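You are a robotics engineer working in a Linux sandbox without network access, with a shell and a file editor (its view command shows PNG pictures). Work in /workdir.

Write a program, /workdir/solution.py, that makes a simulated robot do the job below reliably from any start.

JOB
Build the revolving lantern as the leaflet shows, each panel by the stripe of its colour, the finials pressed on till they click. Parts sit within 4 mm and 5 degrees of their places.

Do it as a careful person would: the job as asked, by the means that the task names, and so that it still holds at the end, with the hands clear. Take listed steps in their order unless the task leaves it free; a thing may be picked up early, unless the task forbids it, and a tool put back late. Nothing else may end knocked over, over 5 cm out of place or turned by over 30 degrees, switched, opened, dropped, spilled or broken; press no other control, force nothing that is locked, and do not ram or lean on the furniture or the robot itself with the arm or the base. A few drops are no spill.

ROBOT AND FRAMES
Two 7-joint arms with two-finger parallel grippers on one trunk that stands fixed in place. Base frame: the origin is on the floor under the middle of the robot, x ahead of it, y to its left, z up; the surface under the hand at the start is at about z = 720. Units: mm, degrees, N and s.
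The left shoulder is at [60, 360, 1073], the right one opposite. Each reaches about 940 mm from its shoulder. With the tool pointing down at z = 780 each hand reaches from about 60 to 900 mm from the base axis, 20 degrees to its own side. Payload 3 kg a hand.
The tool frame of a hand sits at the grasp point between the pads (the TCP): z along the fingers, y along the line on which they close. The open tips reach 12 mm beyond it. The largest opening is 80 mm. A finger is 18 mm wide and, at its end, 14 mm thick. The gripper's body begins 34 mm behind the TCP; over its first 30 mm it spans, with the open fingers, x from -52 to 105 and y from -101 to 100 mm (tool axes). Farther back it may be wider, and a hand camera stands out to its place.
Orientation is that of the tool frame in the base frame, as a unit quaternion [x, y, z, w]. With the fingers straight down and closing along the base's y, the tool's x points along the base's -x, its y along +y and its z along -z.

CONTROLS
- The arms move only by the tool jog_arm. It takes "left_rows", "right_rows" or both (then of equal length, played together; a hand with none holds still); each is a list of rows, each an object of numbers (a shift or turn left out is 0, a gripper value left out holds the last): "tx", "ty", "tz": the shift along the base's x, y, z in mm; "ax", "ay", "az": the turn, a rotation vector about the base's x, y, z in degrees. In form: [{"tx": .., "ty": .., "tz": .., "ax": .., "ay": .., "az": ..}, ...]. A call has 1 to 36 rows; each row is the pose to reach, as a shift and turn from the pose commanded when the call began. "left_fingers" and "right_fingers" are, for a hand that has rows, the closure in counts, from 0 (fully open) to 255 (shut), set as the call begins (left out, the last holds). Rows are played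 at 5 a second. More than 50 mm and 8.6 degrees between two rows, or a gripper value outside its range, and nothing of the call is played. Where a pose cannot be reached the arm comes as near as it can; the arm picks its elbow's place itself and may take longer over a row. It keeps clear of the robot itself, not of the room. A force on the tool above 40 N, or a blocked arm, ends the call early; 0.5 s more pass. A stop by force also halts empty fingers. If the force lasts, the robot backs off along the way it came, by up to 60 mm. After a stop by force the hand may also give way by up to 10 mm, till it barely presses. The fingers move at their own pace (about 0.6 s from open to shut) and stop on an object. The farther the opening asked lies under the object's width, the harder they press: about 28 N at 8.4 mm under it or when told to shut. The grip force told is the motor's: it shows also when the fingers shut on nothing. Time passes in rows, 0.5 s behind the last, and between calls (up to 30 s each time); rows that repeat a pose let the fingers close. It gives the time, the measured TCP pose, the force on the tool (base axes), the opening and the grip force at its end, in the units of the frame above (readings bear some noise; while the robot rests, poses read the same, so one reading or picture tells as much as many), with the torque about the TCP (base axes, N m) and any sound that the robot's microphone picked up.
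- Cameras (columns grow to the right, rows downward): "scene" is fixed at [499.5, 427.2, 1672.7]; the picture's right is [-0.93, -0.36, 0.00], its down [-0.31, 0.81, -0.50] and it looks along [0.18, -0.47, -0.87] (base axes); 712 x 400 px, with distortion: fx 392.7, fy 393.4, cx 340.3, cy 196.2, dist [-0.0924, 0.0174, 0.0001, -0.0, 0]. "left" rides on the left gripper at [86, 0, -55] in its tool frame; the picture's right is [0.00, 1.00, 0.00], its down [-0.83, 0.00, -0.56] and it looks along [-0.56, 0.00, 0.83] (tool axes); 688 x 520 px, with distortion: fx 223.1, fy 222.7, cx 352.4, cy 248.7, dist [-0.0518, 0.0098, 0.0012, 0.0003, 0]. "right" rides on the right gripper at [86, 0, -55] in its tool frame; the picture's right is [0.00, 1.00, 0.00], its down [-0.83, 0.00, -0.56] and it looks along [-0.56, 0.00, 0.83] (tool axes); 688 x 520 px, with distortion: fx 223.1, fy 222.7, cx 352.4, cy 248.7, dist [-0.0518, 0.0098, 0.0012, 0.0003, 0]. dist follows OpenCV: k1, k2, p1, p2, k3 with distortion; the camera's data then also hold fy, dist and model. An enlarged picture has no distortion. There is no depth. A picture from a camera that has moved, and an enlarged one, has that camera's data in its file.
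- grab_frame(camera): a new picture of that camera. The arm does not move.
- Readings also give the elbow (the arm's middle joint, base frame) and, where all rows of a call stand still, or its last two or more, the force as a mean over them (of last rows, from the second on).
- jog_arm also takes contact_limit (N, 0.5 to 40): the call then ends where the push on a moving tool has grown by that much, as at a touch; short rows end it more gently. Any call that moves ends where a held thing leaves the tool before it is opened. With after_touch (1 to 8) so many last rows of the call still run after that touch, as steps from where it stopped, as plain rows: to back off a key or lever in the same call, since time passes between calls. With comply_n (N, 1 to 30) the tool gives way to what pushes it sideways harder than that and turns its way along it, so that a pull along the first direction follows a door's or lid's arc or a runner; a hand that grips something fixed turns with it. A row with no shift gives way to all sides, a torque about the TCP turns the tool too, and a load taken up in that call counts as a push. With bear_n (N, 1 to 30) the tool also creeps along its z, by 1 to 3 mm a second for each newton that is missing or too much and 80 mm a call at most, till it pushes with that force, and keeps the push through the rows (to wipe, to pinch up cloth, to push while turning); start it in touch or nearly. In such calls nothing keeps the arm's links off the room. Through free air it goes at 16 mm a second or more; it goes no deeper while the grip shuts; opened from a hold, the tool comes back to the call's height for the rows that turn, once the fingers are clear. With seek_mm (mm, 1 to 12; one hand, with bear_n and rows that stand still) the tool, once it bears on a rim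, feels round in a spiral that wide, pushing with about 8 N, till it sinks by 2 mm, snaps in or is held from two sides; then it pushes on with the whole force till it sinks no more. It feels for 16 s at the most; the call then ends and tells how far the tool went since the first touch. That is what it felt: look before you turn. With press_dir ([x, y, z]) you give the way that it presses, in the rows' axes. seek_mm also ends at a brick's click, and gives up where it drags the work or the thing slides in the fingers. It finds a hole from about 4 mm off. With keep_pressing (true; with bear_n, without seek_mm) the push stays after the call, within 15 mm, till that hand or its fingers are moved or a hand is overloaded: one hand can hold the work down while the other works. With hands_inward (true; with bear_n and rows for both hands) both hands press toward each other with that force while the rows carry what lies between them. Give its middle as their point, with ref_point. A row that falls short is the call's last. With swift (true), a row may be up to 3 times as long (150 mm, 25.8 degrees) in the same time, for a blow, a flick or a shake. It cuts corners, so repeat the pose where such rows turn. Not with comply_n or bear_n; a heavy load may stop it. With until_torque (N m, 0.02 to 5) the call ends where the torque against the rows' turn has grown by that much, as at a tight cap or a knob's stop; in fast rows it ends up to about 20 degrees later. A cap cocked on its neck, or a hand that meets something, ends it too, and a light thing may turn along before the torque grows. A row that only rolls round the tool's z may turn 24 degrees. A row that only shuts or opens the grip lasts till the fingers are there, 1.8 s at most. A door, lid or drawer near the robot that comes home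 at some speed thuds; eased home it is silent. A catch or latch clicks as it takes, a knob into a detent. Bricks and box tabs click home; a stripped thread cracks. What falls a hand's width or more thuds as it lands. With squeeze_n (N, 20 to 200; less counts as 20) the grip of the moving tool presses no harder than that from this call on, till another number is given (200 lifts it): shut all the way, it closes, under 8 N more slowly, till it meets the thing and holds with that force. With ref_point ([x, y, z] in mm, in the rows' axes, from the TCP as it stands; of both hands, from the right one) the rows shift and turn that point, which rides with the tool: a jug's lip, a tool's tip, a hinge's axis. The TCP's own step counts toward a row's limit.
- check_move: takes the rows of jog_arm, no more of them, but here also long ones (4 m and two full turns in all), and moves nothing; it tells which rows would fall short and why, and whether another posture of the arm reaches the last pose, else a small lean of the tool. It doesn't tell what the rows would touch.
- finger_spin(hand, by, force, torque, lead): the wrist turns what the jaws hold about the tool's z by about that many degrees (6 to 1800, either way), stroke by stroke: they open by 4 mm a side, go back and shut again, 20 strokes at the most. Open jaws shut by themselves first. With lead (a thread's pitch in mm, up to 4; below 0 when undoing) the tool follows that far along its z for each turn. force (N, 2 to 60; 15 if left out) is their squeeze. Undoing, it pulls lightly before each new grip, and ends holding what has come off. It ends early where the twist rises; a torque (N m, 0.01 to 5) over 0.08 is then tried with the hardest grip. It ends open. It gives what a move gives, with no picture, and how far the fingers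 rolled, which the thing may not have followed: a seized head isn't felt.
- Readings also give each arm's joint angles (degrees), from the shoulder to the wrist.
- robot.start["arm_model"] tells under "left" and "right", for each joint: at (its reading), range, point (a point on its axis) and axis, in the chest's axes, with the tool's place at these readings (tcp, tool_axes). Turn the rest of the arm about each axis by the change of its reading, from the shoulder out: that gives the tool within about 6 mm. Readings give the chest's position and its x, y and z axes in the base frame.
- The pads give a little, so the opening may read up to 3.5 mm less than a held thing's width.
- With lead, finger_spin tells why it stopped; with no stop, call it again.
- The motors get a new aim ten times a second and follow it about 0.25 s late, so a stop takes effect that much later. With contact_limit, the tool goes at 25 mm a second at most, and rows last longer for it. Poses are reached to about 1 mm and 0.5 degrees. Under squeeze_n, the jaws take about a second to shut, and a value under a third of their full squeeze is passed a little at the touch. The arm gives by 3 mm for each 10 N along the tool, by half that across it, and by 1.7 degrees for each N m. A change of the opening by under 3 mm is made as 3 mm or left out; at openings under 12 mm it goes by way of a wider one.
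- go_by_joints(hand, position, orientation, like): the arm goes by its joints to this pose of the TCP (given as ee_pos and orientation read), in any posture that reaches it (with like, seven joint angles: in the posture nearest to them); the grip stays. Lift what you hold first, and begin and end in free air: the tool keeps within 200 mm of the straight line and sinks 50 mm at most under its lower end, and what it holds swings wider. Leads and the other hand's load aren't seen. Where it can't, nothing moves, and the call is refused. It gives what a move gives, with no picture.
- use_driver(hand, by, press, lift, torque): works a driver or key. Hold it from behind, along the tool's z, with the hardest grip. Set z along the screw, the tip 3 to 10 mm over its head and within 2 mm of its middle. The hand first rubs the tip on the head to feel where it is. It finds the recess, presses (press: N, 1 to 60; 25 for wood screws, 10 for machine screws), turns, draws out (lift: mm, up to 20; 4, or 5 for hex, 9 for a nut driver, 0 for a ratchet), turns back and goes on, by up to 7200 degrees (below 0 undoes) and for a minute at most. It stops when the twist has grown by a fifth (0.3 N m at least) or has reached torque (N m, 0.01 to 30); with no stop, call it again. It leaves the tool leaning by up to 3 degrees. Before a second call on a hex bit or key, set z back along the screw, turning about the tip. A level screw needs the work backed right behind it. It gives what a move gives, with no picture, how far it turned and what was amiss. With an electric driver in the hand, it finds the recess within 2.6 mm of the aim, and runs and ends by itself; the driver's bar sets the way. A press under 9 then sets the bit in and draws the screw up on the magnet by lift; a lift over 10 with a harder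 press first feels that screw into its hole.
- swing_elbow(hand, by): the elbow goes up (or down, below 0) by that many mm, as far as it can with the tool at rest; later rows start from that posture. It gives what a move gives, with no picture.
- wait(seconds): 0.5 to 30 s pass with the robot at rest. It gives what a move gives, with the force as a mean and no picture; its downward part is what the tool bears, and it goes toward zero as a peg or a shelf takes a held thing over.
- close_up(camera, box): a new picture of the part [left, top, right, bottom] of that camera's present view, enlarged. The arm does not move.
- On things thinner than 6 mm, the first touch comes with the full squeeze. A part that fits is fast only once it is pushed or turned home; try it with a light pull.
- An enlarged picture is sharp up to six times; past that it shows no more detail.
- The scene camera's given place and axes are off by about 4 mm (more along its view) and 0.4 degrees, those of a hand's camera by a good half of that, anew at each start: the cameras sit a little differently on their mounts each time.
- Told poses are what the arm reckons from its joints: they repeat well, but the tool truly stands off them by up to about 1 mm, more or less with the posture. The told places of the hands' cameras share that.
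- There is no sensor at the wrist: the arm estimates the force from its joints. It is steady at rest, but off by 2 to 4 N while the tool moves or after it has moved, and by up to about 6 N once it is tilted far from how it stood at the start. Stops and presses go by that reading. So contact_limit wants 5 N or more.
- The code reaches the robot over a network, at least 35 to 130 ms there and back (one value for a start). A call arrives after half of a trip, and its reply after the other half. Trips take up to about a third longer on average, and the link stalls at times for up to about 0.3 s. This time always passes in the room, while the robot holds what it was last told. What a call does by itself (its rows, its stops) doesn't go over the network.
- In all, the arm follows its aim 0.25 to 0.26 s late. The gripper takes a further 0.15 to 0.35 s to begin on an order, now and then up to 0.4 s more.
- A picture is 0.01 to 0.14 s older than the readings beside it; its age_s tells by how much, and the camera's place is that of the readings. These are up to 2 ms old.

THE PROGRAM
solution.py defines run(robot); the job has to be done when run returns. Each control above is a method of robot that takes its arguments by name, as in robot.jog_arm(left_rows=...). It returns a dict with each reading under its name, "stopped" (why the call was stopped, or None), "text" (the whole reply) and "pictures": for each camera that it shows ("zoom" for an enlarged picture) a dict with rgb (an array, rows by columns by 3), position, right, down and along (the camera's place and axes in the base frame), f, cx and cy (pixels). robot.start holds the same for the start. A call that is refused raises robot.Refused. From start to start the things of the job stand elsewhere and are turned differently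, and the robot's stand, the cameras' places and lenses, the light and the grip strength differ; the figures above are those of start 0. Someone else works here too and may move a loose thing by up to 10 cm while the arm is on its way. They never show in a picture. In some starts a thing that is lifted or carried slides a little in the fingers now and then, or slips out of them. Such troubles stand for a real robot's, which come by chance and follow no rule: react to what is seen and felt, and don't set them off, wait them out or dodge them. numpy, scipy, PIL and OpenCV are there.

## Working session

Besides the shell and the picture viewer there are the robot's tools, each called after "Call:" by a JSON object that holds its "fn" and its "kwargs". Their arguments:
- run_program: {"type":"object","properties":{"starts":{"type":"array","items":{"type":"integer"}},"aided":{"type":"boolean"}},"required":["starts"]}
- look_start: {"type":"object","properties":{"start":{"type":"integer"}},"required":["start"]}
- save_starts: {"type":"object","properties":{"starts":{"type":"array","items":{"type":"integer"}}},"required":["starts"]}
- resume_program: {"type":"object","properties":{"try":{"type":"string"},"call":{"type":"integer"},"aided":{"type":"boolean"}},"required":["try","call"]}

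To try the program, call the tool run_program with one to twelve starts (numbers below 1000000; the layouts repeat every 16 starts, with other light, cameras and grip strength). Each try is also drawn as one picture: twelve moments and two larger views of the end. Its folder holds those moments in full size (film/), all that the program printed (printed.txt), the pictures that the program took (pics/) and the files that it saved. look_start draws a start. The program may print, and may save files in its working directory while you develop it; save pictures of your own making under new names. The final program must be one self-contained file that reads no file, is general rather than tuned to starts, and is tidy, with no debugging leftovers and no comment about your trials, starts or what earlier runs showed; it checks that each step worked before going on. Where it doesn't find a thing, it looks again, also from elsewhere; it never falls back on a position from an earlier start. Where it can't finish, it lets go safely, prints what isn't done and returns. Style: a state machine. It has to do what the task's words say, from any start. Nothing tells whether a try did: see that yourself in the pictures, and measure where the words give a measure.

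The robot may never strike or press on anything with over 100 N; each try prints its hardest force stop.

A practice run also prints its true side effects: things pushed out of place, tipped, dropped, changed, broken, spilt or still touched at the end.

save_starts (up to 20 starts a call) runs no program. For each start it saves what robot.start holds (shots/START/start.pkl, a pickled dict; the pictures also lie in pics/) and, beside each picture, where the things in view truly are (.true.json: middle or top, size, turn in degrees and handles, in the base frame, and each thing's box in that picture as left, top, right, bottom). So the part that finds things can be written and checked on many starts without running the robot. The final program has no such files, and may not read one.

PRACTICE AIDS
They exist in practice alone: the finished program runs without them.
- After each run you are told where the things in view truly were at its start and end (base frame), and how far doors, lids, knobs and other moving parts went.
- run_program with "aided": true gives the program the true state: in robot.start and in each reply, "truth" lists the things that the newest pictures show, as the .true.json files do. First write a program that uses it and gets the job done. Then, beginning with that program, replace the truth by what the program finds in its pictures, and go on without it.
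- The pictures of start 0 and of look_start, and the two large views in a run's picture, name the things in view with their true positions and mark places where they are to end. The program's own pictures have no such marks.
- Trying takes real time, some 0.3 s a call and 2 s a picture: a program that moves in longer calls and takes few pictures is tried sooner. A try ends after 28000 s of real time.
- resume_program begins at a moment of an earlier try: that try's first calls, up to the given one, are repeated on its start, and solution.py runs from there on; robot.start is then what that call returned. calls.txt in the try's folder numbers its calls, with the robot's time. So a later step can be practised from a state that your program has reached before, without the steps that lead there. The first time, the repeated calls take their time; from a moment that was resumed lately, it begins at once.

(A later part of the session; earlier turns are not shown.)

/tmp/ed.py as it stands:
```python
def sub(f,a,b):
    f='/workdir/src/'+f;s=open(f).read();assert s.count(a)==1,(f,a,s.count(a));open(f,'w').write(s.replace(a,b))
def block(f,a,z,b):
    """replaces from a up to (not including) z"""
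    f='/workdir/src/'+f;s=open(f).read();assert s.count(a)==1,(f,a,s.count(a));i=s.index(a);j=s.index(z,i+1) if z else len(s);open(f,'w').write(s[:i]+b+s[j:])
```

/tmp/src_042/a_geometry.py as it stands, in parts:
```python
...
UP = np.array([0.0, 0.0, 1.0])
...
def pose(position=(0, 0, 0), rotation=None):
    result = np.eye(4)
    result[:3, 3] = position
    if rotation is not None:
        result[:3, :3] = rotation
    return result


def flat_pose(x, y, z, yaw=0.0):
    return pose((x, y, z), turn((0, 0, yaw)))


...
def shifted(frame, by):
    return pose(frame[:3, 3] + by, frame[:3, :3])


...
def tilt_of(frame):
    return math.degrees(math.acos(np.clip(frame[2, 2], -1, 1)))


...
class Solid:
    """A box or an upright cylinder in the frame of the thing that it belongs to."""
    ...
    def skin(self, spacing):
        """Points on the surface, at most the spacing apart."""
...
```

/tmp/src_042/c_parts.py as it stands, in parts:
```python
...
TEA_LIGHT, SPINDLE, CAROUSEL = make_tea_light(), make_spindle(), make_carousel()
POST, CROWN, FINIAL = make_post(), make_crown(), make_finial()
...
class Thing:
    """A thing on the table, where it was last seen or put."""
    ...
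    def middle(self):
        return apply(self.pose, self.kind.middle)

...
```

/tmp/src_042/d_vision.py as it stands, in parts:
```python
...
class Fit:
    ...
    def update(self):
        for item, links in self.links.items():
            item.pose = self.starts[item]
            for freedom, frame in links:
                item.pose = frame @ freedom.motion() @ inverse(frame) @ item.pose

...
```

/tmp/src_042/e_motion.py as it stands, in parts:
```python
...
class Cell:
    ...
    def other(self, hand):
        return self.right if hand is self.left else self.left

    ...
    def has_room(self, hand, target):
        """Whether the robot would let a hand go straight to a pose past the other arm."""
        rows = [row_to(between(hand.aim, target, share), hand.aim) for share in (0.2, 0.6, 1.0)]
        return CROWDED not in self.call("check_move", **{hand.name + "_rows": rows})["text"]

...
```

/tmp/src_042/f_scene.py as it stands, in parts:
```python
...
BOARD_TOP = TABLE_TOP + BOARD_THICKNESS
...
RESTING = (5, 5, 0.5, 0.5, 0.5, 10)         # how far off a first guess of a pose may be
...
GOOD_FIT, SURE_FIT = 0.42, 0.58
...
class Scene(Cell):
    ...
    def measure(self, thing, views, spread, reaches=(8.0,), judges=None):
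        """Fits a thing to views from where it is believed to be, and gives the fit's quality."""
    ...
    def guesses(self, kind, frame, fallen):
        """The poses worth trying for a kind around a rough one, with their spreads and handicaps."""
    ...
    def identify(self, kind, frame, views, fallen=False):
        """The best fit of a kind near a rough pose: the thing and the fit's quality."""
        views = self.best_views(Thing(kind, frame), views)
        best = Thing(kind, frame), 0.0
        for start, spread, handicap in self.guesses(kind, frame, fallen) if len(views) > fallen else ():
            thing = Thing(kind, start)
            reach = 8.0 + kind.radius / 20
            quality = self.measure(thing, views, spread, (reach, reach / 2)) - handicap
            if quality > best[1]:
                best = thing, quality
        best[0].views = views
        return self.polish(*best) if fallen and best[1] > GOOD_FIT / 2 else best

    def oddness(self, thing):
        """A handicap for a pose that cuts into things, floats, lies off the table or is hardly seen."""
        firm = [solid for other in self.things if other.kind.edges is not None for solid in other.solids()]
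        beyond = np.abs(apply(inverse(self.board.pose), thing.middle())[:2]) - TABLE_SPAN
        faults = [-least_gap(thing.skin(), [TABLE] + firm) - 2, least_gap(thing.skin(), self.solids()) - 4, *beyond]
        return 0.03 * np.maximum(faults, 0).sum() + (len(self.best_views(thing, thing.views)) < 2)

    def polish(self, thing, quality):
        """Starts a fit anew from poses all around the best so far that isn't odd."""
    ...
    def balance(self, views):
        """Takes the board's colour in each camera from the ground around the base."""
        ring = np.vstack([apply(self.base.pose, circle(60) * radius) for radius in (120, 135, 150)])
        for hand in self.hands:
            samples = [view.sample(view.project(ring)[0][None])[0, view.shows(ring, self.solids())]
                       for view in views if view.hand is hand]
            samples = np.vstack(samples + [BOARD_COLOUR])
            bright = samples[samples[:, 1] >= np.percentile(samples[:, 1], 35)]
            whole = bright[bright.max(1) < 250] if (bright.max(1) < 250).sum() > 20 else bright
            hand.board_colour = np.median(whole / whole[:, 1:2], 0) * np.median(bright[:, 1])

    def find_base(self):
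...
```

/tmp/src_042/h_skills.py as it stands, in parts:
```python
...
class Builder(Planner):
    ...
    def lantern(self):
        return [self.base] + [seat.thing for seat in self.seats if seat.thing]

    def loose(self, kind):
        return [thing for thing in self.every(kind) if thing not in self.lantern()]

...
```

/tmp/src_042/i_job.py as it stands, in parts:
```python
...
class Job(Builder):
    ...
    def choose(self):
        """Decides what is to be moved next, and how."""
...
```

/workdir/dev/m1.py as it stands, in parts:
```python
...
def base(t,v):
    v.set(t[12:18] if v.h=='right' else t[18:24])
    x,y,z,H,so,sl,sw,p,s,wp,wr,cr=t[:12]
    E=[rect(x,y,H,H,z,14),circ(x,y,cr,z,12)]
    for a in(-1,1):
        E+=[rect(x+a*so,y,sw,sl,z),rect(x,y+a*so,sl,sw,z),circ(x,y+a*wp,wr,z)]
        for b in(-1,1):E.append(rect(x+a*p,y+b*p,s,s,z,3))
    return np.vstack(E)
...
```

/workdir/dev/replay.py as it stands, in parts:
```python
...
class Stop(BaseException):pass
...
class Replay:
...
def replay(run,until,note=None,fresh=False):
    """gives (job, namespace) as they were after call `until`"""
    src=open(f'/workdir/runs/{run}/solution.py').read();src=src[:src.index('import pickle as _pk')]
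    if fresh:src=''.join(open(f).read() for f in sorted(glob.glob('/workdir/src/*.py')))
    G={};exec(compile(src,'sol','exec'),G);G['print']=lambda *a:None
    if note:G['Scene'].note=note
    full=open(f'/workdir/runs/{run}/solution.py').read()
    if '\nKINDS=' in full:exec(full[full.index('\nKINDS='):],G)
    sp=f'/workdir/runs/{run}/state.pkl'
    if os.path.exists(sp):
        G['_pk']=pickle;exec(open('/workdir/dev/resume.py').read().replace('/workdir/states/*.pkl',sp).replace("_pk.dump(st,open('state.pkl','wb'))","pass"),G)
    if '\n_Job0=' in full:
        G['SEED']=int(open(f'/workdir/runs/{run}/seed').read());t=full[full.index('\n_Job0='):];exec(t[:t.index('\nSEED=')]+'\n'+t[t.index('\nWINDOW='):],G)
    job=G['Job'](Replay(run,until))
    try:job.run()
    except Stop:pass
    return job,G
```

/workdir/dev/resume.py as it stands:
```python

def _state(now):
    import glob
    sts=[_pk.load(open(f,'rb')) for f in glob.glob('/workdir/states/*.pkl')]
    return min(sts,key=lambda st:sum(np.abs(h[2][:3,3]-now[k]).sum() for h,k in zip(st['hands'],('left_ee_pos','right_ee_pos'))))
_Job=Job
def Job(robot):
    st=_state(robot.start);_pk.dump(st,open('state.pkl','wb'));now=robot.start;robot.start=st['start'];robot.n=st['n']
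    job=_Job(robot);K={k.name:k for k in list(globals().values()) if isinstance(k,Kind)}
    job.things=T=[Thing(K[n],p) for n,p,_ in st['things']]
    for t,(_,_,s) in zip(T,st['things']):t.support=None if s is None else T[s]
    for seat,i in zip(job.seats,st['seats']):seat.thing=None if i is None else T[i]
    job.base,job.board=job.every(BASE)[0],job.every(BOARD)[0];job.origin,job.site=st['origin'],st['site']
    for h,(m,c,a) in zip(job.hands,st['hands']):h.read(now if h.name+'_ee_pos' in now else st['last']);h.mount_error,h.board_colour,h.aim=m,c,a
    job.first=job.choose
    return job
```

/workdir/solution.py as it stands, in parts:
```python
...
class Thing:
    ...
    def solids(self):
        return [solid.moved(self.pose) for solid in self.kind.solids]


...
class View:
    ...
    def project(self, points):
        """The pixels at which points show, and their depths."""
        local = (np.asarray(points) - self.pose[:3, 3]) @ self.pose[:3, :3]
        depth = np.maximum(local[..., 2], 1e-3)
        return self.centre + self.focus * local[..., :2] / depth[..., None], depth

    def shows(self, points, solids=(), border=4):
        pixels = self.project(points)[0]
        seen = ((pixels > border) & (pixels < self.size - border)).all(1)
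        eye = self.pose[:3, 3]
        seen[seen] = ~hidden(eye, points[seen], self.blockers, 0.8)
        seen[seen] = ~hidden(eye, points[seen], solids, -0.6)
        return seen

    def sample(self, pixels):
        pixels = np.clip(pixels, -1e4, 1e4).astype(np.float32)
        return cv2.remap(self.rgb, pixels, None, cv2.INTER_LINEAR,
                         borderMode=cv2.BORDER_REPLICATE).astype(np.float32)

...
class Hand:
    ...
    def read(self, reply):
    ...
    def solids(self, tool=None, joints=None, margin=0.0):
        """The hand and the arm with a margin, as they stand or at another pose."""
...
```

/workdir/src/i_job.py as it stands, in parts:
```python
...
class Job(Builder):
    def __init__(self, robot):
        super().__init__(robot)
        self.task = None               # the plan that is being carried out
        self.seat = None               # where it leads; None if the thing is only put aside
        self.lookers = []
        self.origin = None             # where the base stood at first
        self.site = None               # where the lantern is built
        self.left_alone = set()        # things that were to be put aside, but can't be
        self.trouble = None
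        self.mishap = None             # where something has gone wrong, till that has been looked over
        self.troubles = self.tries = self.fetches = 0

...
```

View /tmp/a.png

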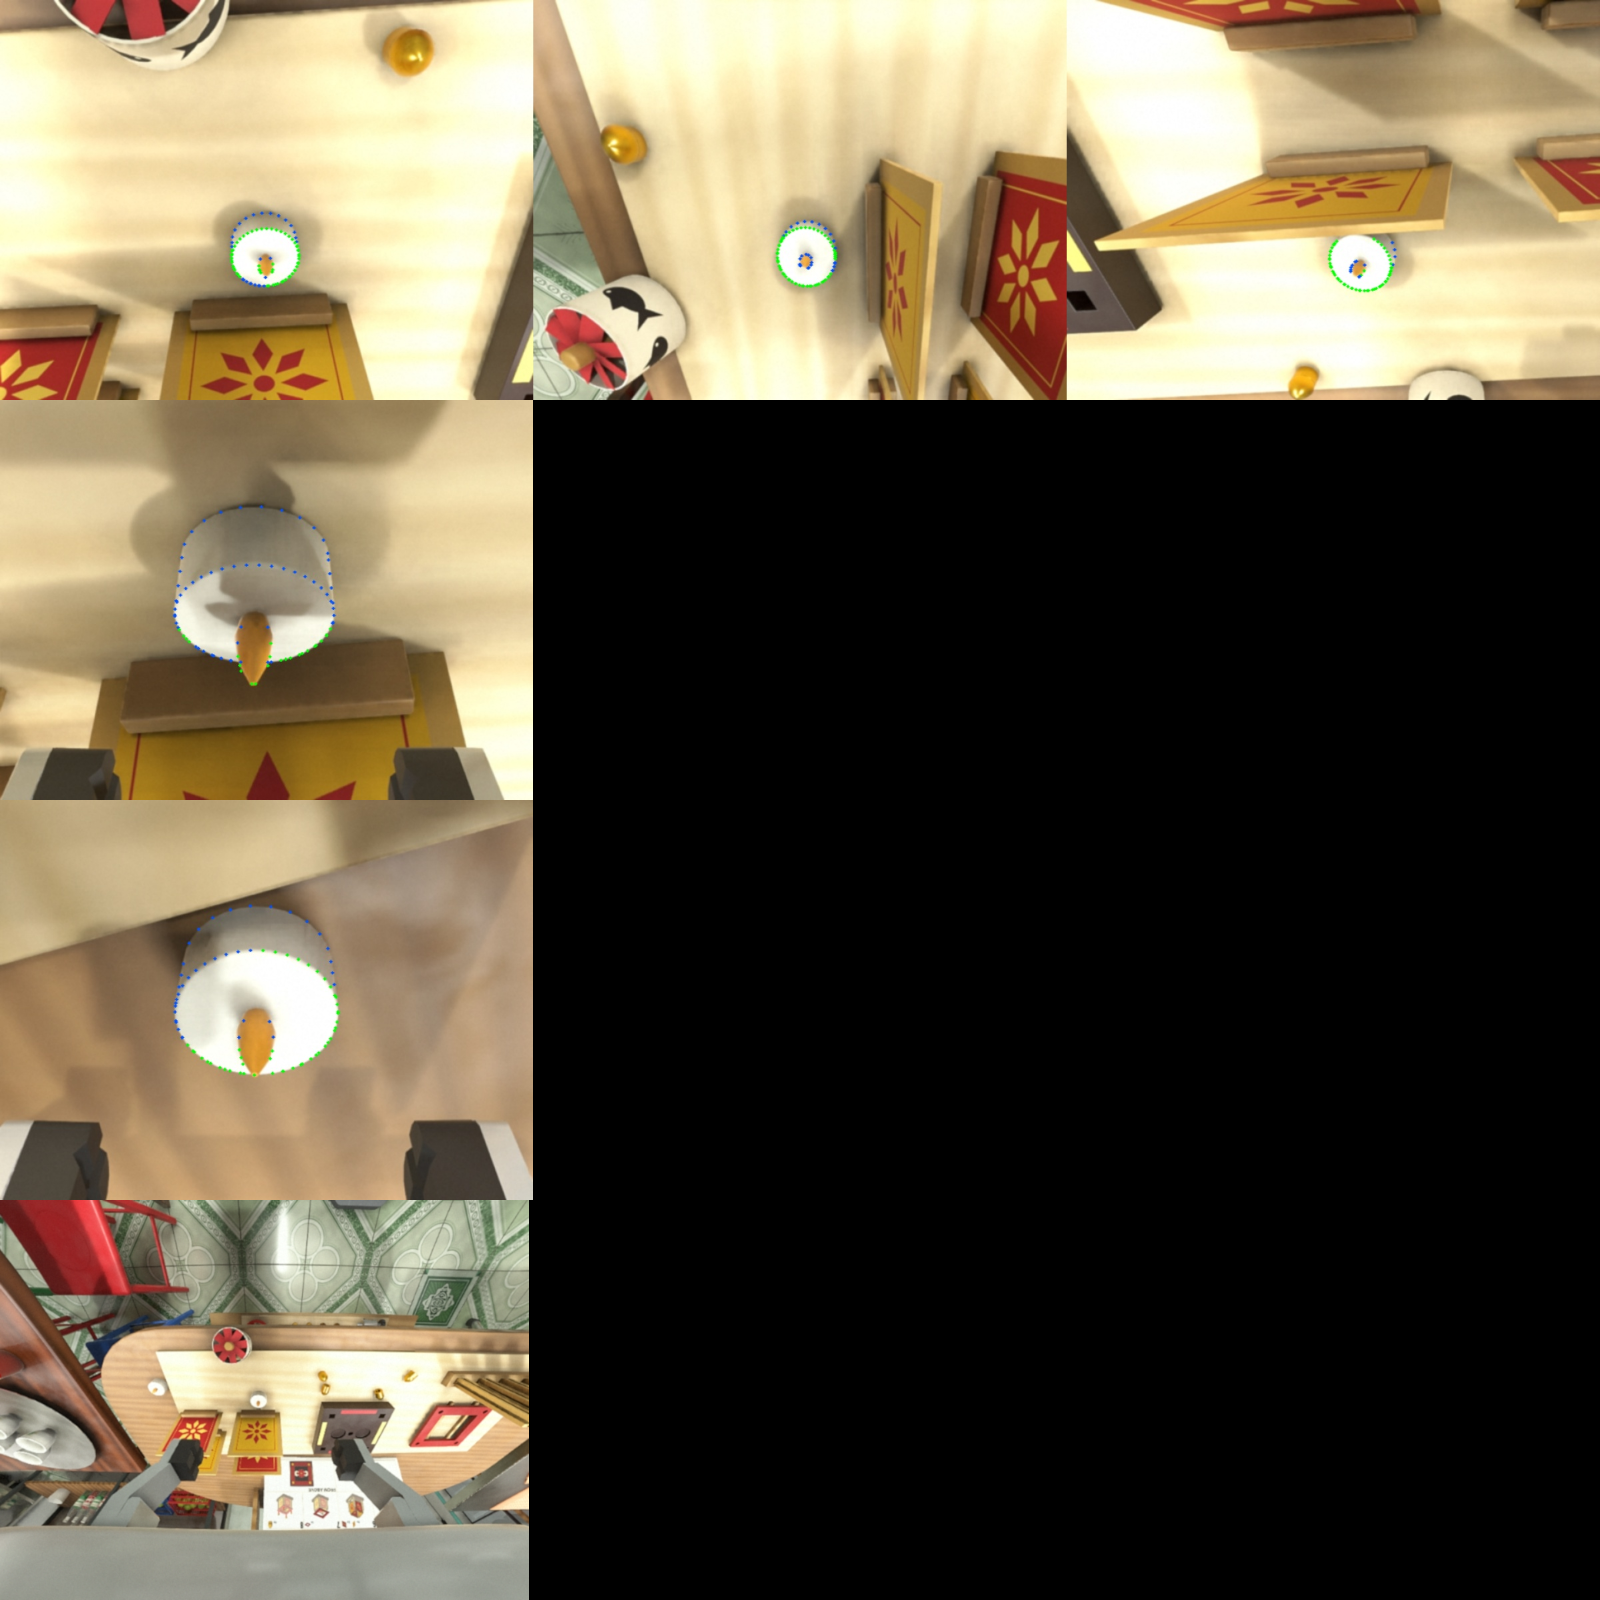

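```bash
cd /workdir; cat > /tmp/bal.py <<'E'
import sys;sys.path.insert(0,'/workdir/dev')
from replay import *
run=sys.argv[1]
src=open(f'/workdir/runs/{run}/solution.py').read();src=src[:src.index('import pickle as _pk')]
G={};exec(compile(src,'sol','exec'),G);G['print']=lambda *a:None
old=G['Scene'].balance
def bal(self,views):
    old(self,views)
    ring=np.vstack([G['apply'](self.base.pose,G['circle'](60)*r) for r in (120,135,150)])
    for hand in self.hands:
        s=np.vstack([v.sample(v.project(ring)[0][None])[0,v.shows(ring,self.solids())] for v in views if v.hand is hand])
        c=hand.board_colour
        out=f"{run} n={len(s)} bc={c} lrb={np.log((c[0]+4)/(c[2]+4)):.2f} |"
        for lo,hi in ((100,180),(180,215),(215,235),(235,245),(245,250),(250,256)):
            m=(s.max(1)>=lo)&(s.max(1)<hi)
            out+=f" {lo}:{m.sum()}/{np.median(np.log((s[m,0]+4)/(s[m,2]+4))) if m.sum() else 0:.2f}"
        print(out)
    raise Stop()
G['Scene'].balance=bal
job=G['Job'](Replay(run,60))
try:job.run()
except Stop:pass
E
time (for r in 126 124 125 127 128 129 131 137 147 153; do echo 043_start$r; done | xargs -P2 -n1 python /tmp/bal.py)
```

```text
043_start124 n=802 bc=[215.8 204.  167.1] lrb=0.25 | 100:136/0.34 180:354/0.28 215:161/0.26 235:58/0.19 245:15/0.25 250:52/0.20
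043_start124 n=691 bc=[240.4 221.  178.4] lrb=0.29 | 100:84/0.38 180:106/0.34 215:155/0.32 235:214/0.28 245:47/0.28 250:65/0.26
043_start126 n=1013 bc=[254.  254.  240.1] lrb=0.06 | 100:49/0.53 180:74/0.45 215:88/0.30 235:44/0.28 245:28/0.28 250:723/0.07
043_start126 n=931 bc=[255.  255.  226.9] lrb=0.11 | 100:47/0.53 180:57/0.39 215:56/0.37 235:40/0.39 245:20/0.34 250:707/0.13
043_start125 n=949 bc=[276.7 251.  198.8] lrb=0.33 | 100:32/0.59 180:158/0.60 215:79/0.40 235:53/0.36 245:37/0.34 250:589/0.21
043_start125 n=819 bc=[249.6 232.  186.8] lrb=0.28 | 100:53/0.59 180:168/0.48 215:106/0.35 235:224/0.28 245:47/0.26 250:216/0.23
043_start127 n=1176 bc=[223.7 204.  159.4] lrb=0.33 | 100:238/0.58 180:392/0.35 215:299/0.34 235:129/0.32 245:77/0.30 250:32/0.25
043_start127 n=1016 bc=[232.1 220.  175.6] lrb=0.27 | 100:200/0.44 180:185/0.31 215:361/0.28 235:147/0.27 245:77/0.25 250:38/0.22
043_start128 n=825 bc=[178.4 162.  128.6] lrb=0.32 | 100:523/0.36 180:257/0.30 215:10/0.03 235:0/0.00 245:0/0.00 250:0/0.00
043_start128 n=890 bc=[197.6 178.  142.3] lrb=0.32 | 100:361/0.40 180:460/0.32 215:45/0.29 235:2/0.04 245:5/0.04 250:5/0.15
043_start129 n=1119 bc=[176.6 154.  117.3] lrb=0.40 | 100:793/0.43 180:308/0.39 215:6/0.11 235:0/0.00 245:0/0.00 250:0/0.00
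043_start129 n=952 bc=[182.1 163.  127.7] lrb=0.35 | 100:571/0.39 180:366/0.34 215:7/0.07 235:0/0.00 245:0/0.00 250:0/0.00
043_start131 n=827 bc=[225.2 201.  158.3] lrb=0.35 | 100:216/0.59 180:232/0.36 215:179/0.35 235:90/0.34 245:37/0.34 250:69/0.32
043_start131 n=626 bc=[223.7 202.  162.2] lrb=0.31 | 100:202/0.47 180:122/0.33 215:192/0.32 235:72/0.30 245:16/0.29 250:12/0.30
043_start137 n=810 bc=[242.5 228.  182.4] lrb=0.28 | 100:152/0.52 180:122/0.31 215:181/0.29 235:147/0.27 245:66/0.25 250:139/0.23
043_start137 n=762 bc=[210.1 191.  152.4] lrb=0.31 | 100:256/0.44 180:288/0.33 215:188/0.30 235:14/0.27 245:0/0.00 250:3/-0.01
043_start147 n=934 bc=[220.3 198.  158.2] lrb=0.32 | 100:271/0.57 180:255/0.34 215:328/0.32 235:52/0.32 245:16/0.29 250:4/0.27
043_start147 n=841 bc=[239.9 223.  177.8] lrb=0.29 | 100:176/0.46 180:166/0.33 215:173/0.30 235:102/0.29 245:64/0.28 250:158/0.24
043_start153 n=781 bc=[174.1 162.  126.7] lrb=0.31 | 100:576/0.33 180:184/0.29 215:0/0.00 235:0/0.00 245:0/0.00 250:0/0.00
043_start153 n=665 bc=[168.4 149.  115.8] lrb=0.36 | 100:574/0.39 180:46/0.33 215:0/0.00 235:0/0.00 245:0/0.00 250:0/0.00
real	0m10.713s
user	0m19.476s
sys	0m0.687s
```

```bash
cd /workdir; sed -n 276,300p src/i_job.py; grep -n "def make_tea_light" -A16 src/c_parts.py; grep -n "def make_carousel" -A24 src/c_parts.py; grep -n "def nudges" -A42 src/g_plan.py; grep -n "failures" src/*.py
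```

```text
        """Brings the hand over the thing and makes sure that the thing is still there."""
        hand, thing, pick = self.task.hand, self.task.thing, self.task.pick
        self.note("task", thing, plan=self.task)  #dev
        self.fetches += 1
        self.travel(hand, pick.above, pick.posture, pick.opening)
        thing.in_doubt = not self.confirm(thing, hand)
        tool = thing.kind.twin(thing.pose, pick.frame) @ inverse(pick.frame) @ pick.tool
        if thing.in_doubt or distance(tool, pick.tool) > 3.5 or angle_between(tool, pick.tool) > 4:
            thing.views = []
            return self.choose
        pick.tool = tool
        if thing is self.base or self.task.is_nudge:
            return self.drag if thing is self.base else self.nudge
        self.reach(hand, thing, pick)
        return self.tip_up if self.task.arc else self.grasp

    def tip_up(self):
        """Lifts a panel's edge on a finger till the panel slopes as the pads do."""
        task, hand = self.task, self.task.hand
        way = [shifted(task.pick.tool, shift) for shift in task.arc]
        self.glide(hand, way, step=4.0, contact_limit=2 * TOUCH)
        if distance(hand.pose, way[-1]) > GIVE:
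            raise Trouble("the fingers met something while they tipped a panel up")
        task.pick = Stance(Places(way[-1] @ inverse(task.grip.tool)), 0, way[-1], task.pick.opening, 0.0)
        return self.grasp
197:def make_tea_light():
198-    edges = [lathe_edges([(0, 0), (17.5, 0), (17.5, 17.4), (0, 17.4)], 4, WHITE),
199-             ring_mark(UP * 17.4, 17.5, 2.5, WHITE),
200-             lathe_edges([(2.4, 18), (3.5, 22), (3.6, 26), (2.7, 30.5), (1.4, 33), (0, 34)], 3, YELLOW)]
201-    holds = [((x, 0, h), abs(x) / 3 + abs(h - 16) / 3) for x in (0, -5, 5) for h in (16, 19)]
202-    ways = grips(35, holds, (-10, 0, 10, 15, 20, 25, 30, 35, 40), (0, -10, 10))
203-    ways += grips(35, [((x, 0, 12), 4) for x in (0, -4)], (45, 55, 65))
204-    ways += grips(35, [((-4, 0, 9), 4)], (90, 115, 140))
205-    ways += grips(7.2, [((x, 0, 30.5), 6 + abs(x) / 6) for x in (-3, -6)], (15, 20, 22.5, 25, 30))
206-    return Kind("tea light", [cylinder(17.5, (0, 17.4)), cylinder(3, (17.4, 33))], edges, 36,
207-                [ring_spots(WHITE, 12, 14)], [ring_spots(WHITE, 27, 14)],
208-                tilts(90, 137), ways)
209-
210-
211-def make_spindle():
212-    edges = [lathe_edges([(0, 0), (5.2, 0), (6, 1), (6, 46), (3.8, 46), (3.8, 112), (0.7, 118),
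213-                          (0, 118)], 3, WOOD)]
224:def make_carousel():
225-    edges = [lathe_edges([(0, 0), (28.5, 0), (28.5, 54), (0, 54)], 4, ANY),
226-             ring_mark(UP * 54, 28.5, 4, ANY), ring_mark(UP * 67.5, 5.9, 2, WOOD),
227-             lathe_edges([(6.3, 58), (6.3, 67)], 2, WOOD)]
228-    holds = [((x, 0, h), abs(x) / 2 + (h - 66) / 2) for x in (0, -4, 4) for h in (66.5, 68, 69.5)]
229-    return Kind("carousel", [cylinder(28.5, (0, 54.5)), cylinder(6.3, (54.5, 68))], edges, 36,
230-                [ring_spots(RED, 18, 54)], [ring_spots(RED, 40, 54)], tilts(90, 152),
231-                grips(12.8, holds, range(-10, 81, 10)) + grips(57, [((-6, 0, 40), 10)], (60, 90, 120, 150)))
232-
233-
234-def make_post():
235-    top = TENON_LENGTH + BAR_LENGTH
236-    bars = [box((2.5 * x, 9.5 * x), (2.5 * y, 9.5 * y), (TENON_LENGTH, top)) for x, y in CORNERS]
237-    tenon = box((-6, 6), (-6, 6), (0, TENON_LENGTH))
238-    core = box((-5, 5), (-5, 5), (TENON_LENGTH, top))
239-    end = top + PEG_LENGTH
240-    edges = [box_edges(bar, 5, WOOD) for bar in bars] + [
241-        box_edges(tenon, 3, WOOD), lathe_edges([(4.1, top), (4.1, end - 3), (2.45, end), (0, end)], 3, WOOD)]
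242-    heights = (40, 80, 120, 136)
243-    ways = grips(19, [((0, 0, 127), 0), ((-4, 0, 127), 4)], range(0, 71, 10))
244-    ways += grips(19, [((-4, 0, height), 8) for height in (132, 115, 80, 45, 27)], (45, 65, 90, 115, 135))
245-    ways += grips(12, [((-3, 0, 9), 12)], (65, 90, 115, 135)) + grips(8.2, [((-3, 0, 150), 12)], (45, 65, 90, 115))
246-    return Kind("post", bars + [tenon, core, cylinder(4.1, (top, end))], edges, 4,
247-                [spots(WOOD, (-5, 5), (-5, 5), heights)],
248-                [ring_spots(WOOD, 22, height, 6) for height in heights[1:]],
285:    def nudges(self, thing, keep_off):
286-        """Straight ways along which a thing can be pushed to more room, the best first."""
287-        others = [solid for other in self.things if other not in (thing, self.board) for solid in other.solids()]
288-        tall = keep_off + [solid for solid in others if solid.outline(0)[:, 2].max() > BOARD_TOP + 45]
289-        skin, bounds = thing.skin() + 2 * UP, others + self.board.solids()
290-        over = np.r_[thing.middle()[:2], BOARD_TOP + 45]
291-        on_board = inverse(self.board.pose)
292-        limits = np.maximum(np.abs(apply(on_board, over)[:2]), (145, 480))
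293-        tightest, rated = min(least_gap(skin, bounds), 3.0) - 1.0, []
294-
295-        def room(way):
296-            headroom = min(solid.gap(over[None] + way)[0] for solid in tall)
297-            return min(headroom, 120) + 2 * min(least_gap(skin + way, others), 25) - np.linalg.norm(way) / 8
298-
299-        for direction in circle(24):
300-            ways = list(itertools.takewhile(
301-                lambda way: least_gap(skin + way, bounds) > tightest
302-                and (np.abs(apply(on_board, over + way)[:2]) <= limits).all(),
303-                np.outer(np.arange(5, 160, 5), direction)))
304-            for choice in (ways[5:12], ways[12:]):
305-                rated += [max(((room(way), way) for way in choice), key=lambda pair: pair[0])] if choice else []
306-        return [way for value, way in sorted(rated, key=lambda pair: -pair[0]) if value > room(0 * UP) + 10]
307-
308-    def panel_nudges(self, panel):
309-        """Short clear ways along which a leaning panel can be pushed on its foot."""
310-        foot, skin, others = np.cross(UP, panel.pose[:3, 1]), panel.skin()[::2] + UP, self.solids(panel)
311-        if np.ptp(skin[:, 2]) < LOWEST_LEANING:
312-            return []
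313-        tightest = min(least_gap(skin, others), 1.0) - 1.5
314-        return [way for way in np.outer((25, -25, 40, -40), unit(foot))
315-                if all(least_gap(skin + share * way, others) > tightest for share in np.linspace(0, 1, 10))]
316-
317-    def nudge_plan(self, thing, way):
318-        """The cheapest plan to push a thing along a way with the fingers shut, or None."""
319-        ahead, skin = unit(way), thing.skin()
320-        middle = skin[skin[:, 2] < skin[:, 2].min() + 34].mean(0)
321-        struck = skin[np.abs((skin - middle) @ np.cross(UP, ahead)) < 14]
322-        back = ((struck - middle) @ ahead).min()
323-        heights = struck[(struck - middle) @ ahead < back + 10, 2]
324-        start, way = middle + ahead * (back - NUDGE_RUN_UP), way + ahead * NUDGE_RUN_UP / 2
325-        options = [(z, yaw, abs(z - heights.min()) / 3 + abs(wrapped(yaw, 90)) / 8)
326-                   for z in BOARD_TOP + np.array((-BOARD_THICKNESS, 0, 9, 20, BASE_HEIGHT, 42))
327-                   for yaw in range(0, 360, 15) if heights.min() - 13 < z < heights.max() - 5]
src/g_plan.py:104:        self.failures = []             # tool poses that have led to trouble
src/g_plan.py:115:        for failure in self.failures:
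src/i_job.py:239:            self.failures.append(self.task.place.tool)
src/i_job.py:505:        self.failures.append((self.task.place if hand.load else self.task.pick).tool)
```

```bash
cd /workdir; grep -n "class Thing" -A22 src/*.py | cut -d- -f3- ; grep -n "class Trouble" -A26 src/*.py | cut -d- -f3-; python - <<'E'
exec(open('/workdir/dev/ed.py').read())
sub('f_scene.py','''            bright = samples[samples[:, 1] >= np.percentile(samples[:, 1], 35)]
            whole = bright[bright.max(1) < 250] if (bright.max(1) < 250).sum() > 20 else bright
            hand.board_colour = np.median(whole / whole[:, 1:2], 0) * np.median(bright[:, 1])
''','''            unclipped, shade = samples[samples.max(1) < 250], np.percentile(samples[:, 1], 35)
            lit = unclipped[unclipped[:, 1] >= min(shade, np.percentile(unclipped[:, 1], 75))]
            hand.board_colour = np.median(lit / lit[:, 1:2], 0) * np.median(samples[samples[:, 1] >= shade, 1])
''')
block('f_scene.py','''        best = Thing(kind, frame), 0.0
''','''    def oddness(''','''        fits = [(Thing(kind, frame), 0.0)]
        for start, spread, handicap in self.guesses(kind, frame, fallen) if len(views) > fallen else ():
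            thing, reach = Thing(kind, start), 8.0 + kind.radius / 20
            fits.append((thing, self.measure(thing, views, spread, (reach, reach / 2)) - handicap))
        for thing, _ in fits:
            thing.views = views
        best, *others = sorted(fits, key=lambda fit: -fit[1])
        if not fallen or best[1] <= GOOD_FIT / 2:
            return best
        others = [(thing, quality - self.oddness(thing)) for thing, quality in others if quality > GOOD_FIT]
        return max([self.polish(*best)] + others, key=lambda fit: fit[1])

''')
E
sed -n 86,112p src/f_scene.py
cat > /tmp/t1.py <<'E'
import sys;sys.path.insert(0,'/workdir/dev')
from replay import *
run,until,fro=sys.argv[1],int(sys.argv[2]),int(sys.argv[3])
def note(self,what,thing=None,**v):
    if self.robot.n>=fro and what in('find','found','confirm','gauge'):
        print(run,self.robot.n,what,thing.kind.name,thing.middle(),int(np.degrees(np.arccos(np.clip(thing.pose[2,2],-1,1)))),{k:round(float(x),2) for k,x in v.items() if k in('score','quality','q')},flush=True)
job,G=replay(run,until,note,True)
print([h.board_colour for h in job.hands])
E
(timeout 170 python /tmp/t1.py 043_start147 261 255 > /tmp/o147 2>&1 &) ; timeout 100 python /tmp/t1.py 043_start126 60 30
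```

```text
src/c_parts.py:318:class Thing:
    """A thing on the table, where it was last seen or put."""

    def __init__(self, kind, frame):
        self.kind, self.pose = kind, frame
        self.views = []                # good pictures of it where it is now
        self.support = None            # the thing that it leans on
        self.is_aside = False          # whether a hand has put it where it is
        self.sunk = 0.0                # how far it has to be lifted to come free
        self.in_doubt = False          # whether it may be somewhere else

    def middle(self):
        return apply(self.pose, self.kind.middle)

    def skin(self):
        return apply(self.pose, self.kind.skin)

    def solids(self):
        return [solid.moved(self.pose) for solid in self.kind.solids]


src/e_motion.py:13:class Trouble(Exception):
    """A step didn't work as meant."""
    weight = 1


class NoWay(Trouble):
    """A hand can't get to where it is wanted."""


class Slipped(Trouble):
    """A thing has left the fingers."""


class Lost(Trouble):
    """A thing isn't to be found."""
    weight = 3


class Stuck(Trouble):
    """No hand can bring a part to its place."""
    weight = 3


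class LanternMoved(Trouble):
    """The base isn't where it was believed to be."""


                for yaw in range(0, 360, 45 if tilt_of(rest) > 1 else 360):
                    yield flat_pose(*middle[:2], floor, yaw) @ rest, (3, 3, 0.7, 2, 2, 20), 0.0
        if kind in (TEA_LIGHT, CAROUSEL) and self.board:
            local = apply(inverse(self.board.pose), middle)
            from_edges = np.abs(local[:2]) - self.board.kind.solids[0].half[:2]
            for axis in np.flatnonzero(np.abs(from_edges) < kind.radius):
                outward = self.board.pose[:3, axis] * np.sign(local[axis])
                for tilt in (15, 30, 45):
                    rotation = turn(tilt * np.cross(UP, outward))
                    centre = np.r_[middle[:2], BOARD_TOP - 5 + kind.middle[2]]
                    yield pose(centre - rotation @ kind.middle, rotation), TIPPED, 0.04

    def identify(self, kind, frame, views, fallen=False):
        """The best fit of a kind near a rough pose: the thing and the fit's quality."""
        views = self.best_views(Thing(kind, frame), views)
        fits = [(Thing(kind, frame), 0.0)]
        for start, spread, handicap in self.guesses(kind, frame, fallen) if len(views) > fallen else ():
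            thing, reach = Thing(kind, start), 8.0 + kind.radius / 20
            fits.append((thing, self.measure(thing, views, spread, (reach, reach / 2)) - handicap))
        for thing, _ in fits:
            thing.views = views
        best, *others = sorted(fits, key=lambda fit: -fit[1])
        if not fallen or best[1] <= GOOD_FIT / 2:
            return best
        others = [(thing, quality - self.oddness(thing)) for thing, quality in others if quality > GOOD_FIT]
        return max([self.polish(*best)] + others, key=lambda fit: fit[1])

043_start126 32 find leaflet [1044.7 -184.9  846. ] 1 {'score': 0.8, 'quality': 0.8}
043_start126 32 find red panel [ 767.3 -541.9  790.8] 2 {'score': 0.76, 'quality': 0.67}
043_start126 32 find red panel [ 832.6 -404.8  790.7] 2 {'score': 0.74, 'quality': 0.64}
043_start126 32 find yellow panel [ 832.5 -542.   790.7] 2 {'score': 0.8, 'quality': 0.62}
043_start126 32 find yellow panel [ 767.4 -404.6  790.9] 2 {'score': 0.74, 'quality': 0.57}
043_start126 32 find crown [810.4  90.6 743.1] 0 {'score': 0.83, 'quality': 0.77}
043_start126 32 find carousel [ 590.1 -439.2  761.4] 18 {'score': 0.76, 'quality': 0.63}
043_start126 32 find post [664.9 120.4 811. ] 0 {'score': 0.8, 'quality': 0.74}
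043_start126 32 find post [665.1  70.2 810.9] 0 {'score': 0.78, 'quality': 0.7}
043_start126 32 find post [664.6  20.  810.8] 0 {'score': 0.76, 'quality': 0.66}
043_start126 32 find post [665.1 170.7 810.8] 0 {'score': 0.74, 'quality': 0.72}
043_start126 32 find spindle [665.6 219.9 790.5] 0 {'score': 0.87, 'quality': 0.73}
043_start126 32 find tea light [ 693.5 -624.9  736.3] 0 {'score': 0.81, 'quality': 0.74}
043_start126 32 find tea light [ 718.2 -401.7  748.5] 0 {'score': 0.69, 'quality': 0.57}
043_start126 32 find finial [ 660.3 -269.7  743.7] 0 {'score': 0.92, 'quality': 0.84}
043_start126 32 find finial [ 706.8 -134.3  740.3] 86 {'score': 0.72, 'quality': 0.81}
043_start126 32 find finial [ 694.5 -259.6  740.4] 87 {'score': 0.71, 'quality': 0.83}
043_start126 32 find finial [660.7 -85.  739.8] 90 {'score': 0.61, 'quality': 0.72}
diverged at 35 jog_arm swing_elbow
[array([271.8, 254. , 208.6]), array([266.6, 255. , 205.8])]
```

```bash
cd /workdir; cat > /tmp/t2.py <<'E'
import sys;sys.path.insert(0,'/workdir/dev')
from replay import *
job,G=replay('043_start114',564)
globals().update({k:G[k] for k in('shifted','FINIAL','tilt_of')})
print('origin',job.origin[:3,3],'base',job.base.pose[:3,3],'troubles',job.troubles)
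f=job.loose(FINIAL);print([(t.middle(),tilt_of(t.pose)) for t in f])
way=(job.origin-job.base.pose)[:3,3]*(1,1,0)
hand=job.left if job.base.pose[1,3]>0 else job.right
tool=G['pose'](job.base.pose[:3,3],job.origin[:3,:3])@G['PUSHER']
for d in(-25,0):print('room',job.has_room(hand,shifted(tool,(d,0,0))))
for t in job.lantern():t.pose=shifted(t.pose,way)
job.site=job.origin;job.left_alone.clear();job.troubles=0;job.mishap=None
t=time.time();s=job.choose();print(s.__name__,time.time()-t)
if s.__name__=='unblock':
    s=s();print(s.__name__,time.time()-t)
print(job.task.is_nudge,job.task.cost,job.task.place.frame[:3,3])
E
timeout 200 python /tmp/t2.py; cat /tmp/o147
```

```text
043_start147 260 find carousel [ 734.8 -296.8  916.3] 2 {'quality': 0.0}
043_start147 260 find carousel [ 706.3 -361.8  751.5] 179 {'score': 0.95, 'quality': 0.72}
043_start147 260 found carousel [ 706.3 -361.8  751.5] 179 {'q': 0.72}
[array([220.3, 198. , 158.2]), array([239.9, 223. , 177.8])]
```

```bash
cd /workdir; python - <<'E'
s=open('/tmp/t2.py').read()
s=s.replace("564)","505)").replace("print('origin'","""fs=job.loose(FINIAL);o=job.origin[:3,3];print([(t.middle()-o) for t in fs]);a=job.task.thing;b=[t for t in fs if t is not a][0]
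job.seat.thing=b;b.pose=job.base.pose@job.seat.local
print([ (s.local[:3,3]) for s in job.seats if not s.thing])
yaw=float(sys.argv[1]);fr=G['flat_pose'](0,0,0,yaw)@[r for r in FINIAL.rests if tilt_of(r)>80][0]
a.pose=fr;a.pose=shifted(fr,np.r_[o[:2]+(-115.5,3.8)-a.middle()[:2],G['BOARD_TOP']]);a.is_aside=False
print('origin'""")
open('/tmp/t2.py','w').write(s)
E
cat > /tmp/t3.py <<'E'
import sys;sys.path.insert(0,'/workdir/dev')
from replay import *
def note(self,what,thing=None,**v):
    if self.robot.n>=255 and what=='find' and v.get('score',0)>.9:
        T=type(thing);G=type(self).identify.__globals__
        k=thing.kind;views=thing.views;print('flipped',thing.middle(),self.oddness(thing),thing.skin()[:,2].min())
        for z in (732,):
            t=T(k,G['flat_pose'](*thing.middle()[:2],z,0));t.views=views
            q=self.measure(t,views,(3,3,.7,2,2,20),(9.4,4.7));print('upright',t.middle(),G['tilt_of'](t.pose),q,self.oddness(t),t.skin()[:,2].min())
        raise Stop()
job,G=replay('043_start147',261,note,True)
E
(timeout 100 python /tmp/t2.py 0 > /tmp/o114 2>&1 &); timeout 100 python /tmp/t3.py; cat /tmp/o114; python -c "
import cv2;i=cv2.imread('runs/043_start147/ov/260_found.jpg');j=cv2.imread('runs/043_start114/ov/574_found.jpg');import numpy as np
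f=lambda a:cv2.resize(a,(1200,int(a.shape[0]*1200/a.shape[1])))
cv2.imwrite('/tmp/a.png',np.vstack([f(i),f(j)]))"
```

```text
[array([-182.2,  130.8,   13.7]), array([-181.7,  -89.5,   12.8])]
[array([-58., -58., 156.])]
origin [760.3  20.9 731.4] base [731.5  21.5 732.2] troubles 0
[(array([644.8,  24.7, 740.5]), 87.0)]
Traceback (most recent call last):
  File "/tmp/t2.py", line 15, in <module>
    for d in(-25,0):print('room',job.has_room(hand,shifted(tool,(d,0,0))))
                                 ~~~~~~~~~~~~^^^^^^^^^^^^^^^^^^^^^^^^^^^^
  File "sol", line 1319, in has_room
  File "sol", line 1184, in call
  File "/workdir/dev/replay.py", line 17, in f
    if s.n>=s.until or s.i>=len(s.rec):raise Stop()
                                       ^^^^^^^^^^^^
replay.Stop
```

View /tmp/a.png

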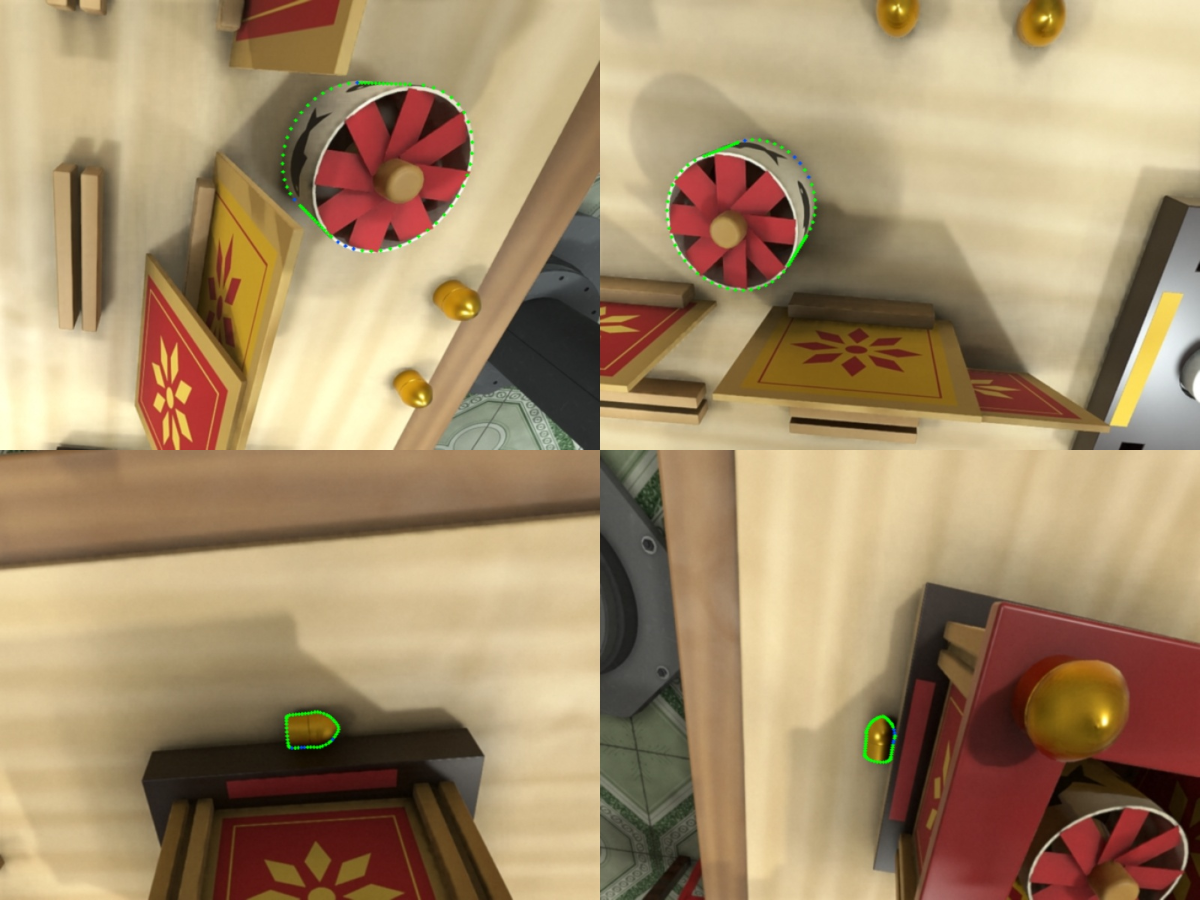

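```bash
cd /workdir; python - <<'E'
exec(open('/workdir/dev/ed.py').read())
sub('f_scene.py','''        firm = [solid for other in self.things if other.kind.edges is not None for solid in other.solids()]
''','''        firm = [solid for other in self.things if other.kind.edges is not None for solid in other.solids()]
        firm += [Solid(shifted(slab.frame, -50 * UP), slab.half + 50 * UP, False) for slab in self.board.solids()]
''')
sub('f_scene.py','''        if kind in (TEA_LIGHT, CAROUSEL) and self.board:
            local''','''        if kind in (TEA_LIGHT, CAROUSEL) and fallen:
            yield flat_pose(*middle[:2], BOARD_TOP, 0), RESTING, 0.0
        if kind in (TEA_LIGHT, CAROUSEL) and self.board:
            local''')
E
grep -n "^BOARD =" -A3 src/*.py; grep -n "class Solid" -A8 src/a_geometry.py
(timeout 280 python /tmp/t1.py 043_start147 261 255 > /tmp/o147 2>&1 &)
sed -i '/has_room/d' /tmp/t2.py; timeout 120 python /tmp/t2.py 90
```

```text
103:class Solid:
104-    """A box or an upright cylinder in the frame of the thing that it belongs to."""
105-
106-    def __init__(self, frame, half, is_round=False):
107-        self.frame, self.half, self.is_round = frame, np.asarray(half, float), is_round
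108-        self.reach = float(np.linalg.norm(self.half))
109-
110-    def moved(self, frame):
111-        return Solid(frame @ self.frame, self.half, self.is_round)
[array([-182.2,  130.8,   13.7]), array([-181.7,  -89.5,   12.8])]
[array([-58., -58., 156.])]
origin [760.3  20.9 731.4] base [731.5  21.5 732.2] troubles 0
[(array([644.8,  24.7, 740.5]), 87.0)]
approach 6.442680835723877
False 12.220211538262472 [ 610.4 -129.3  740.5]
```

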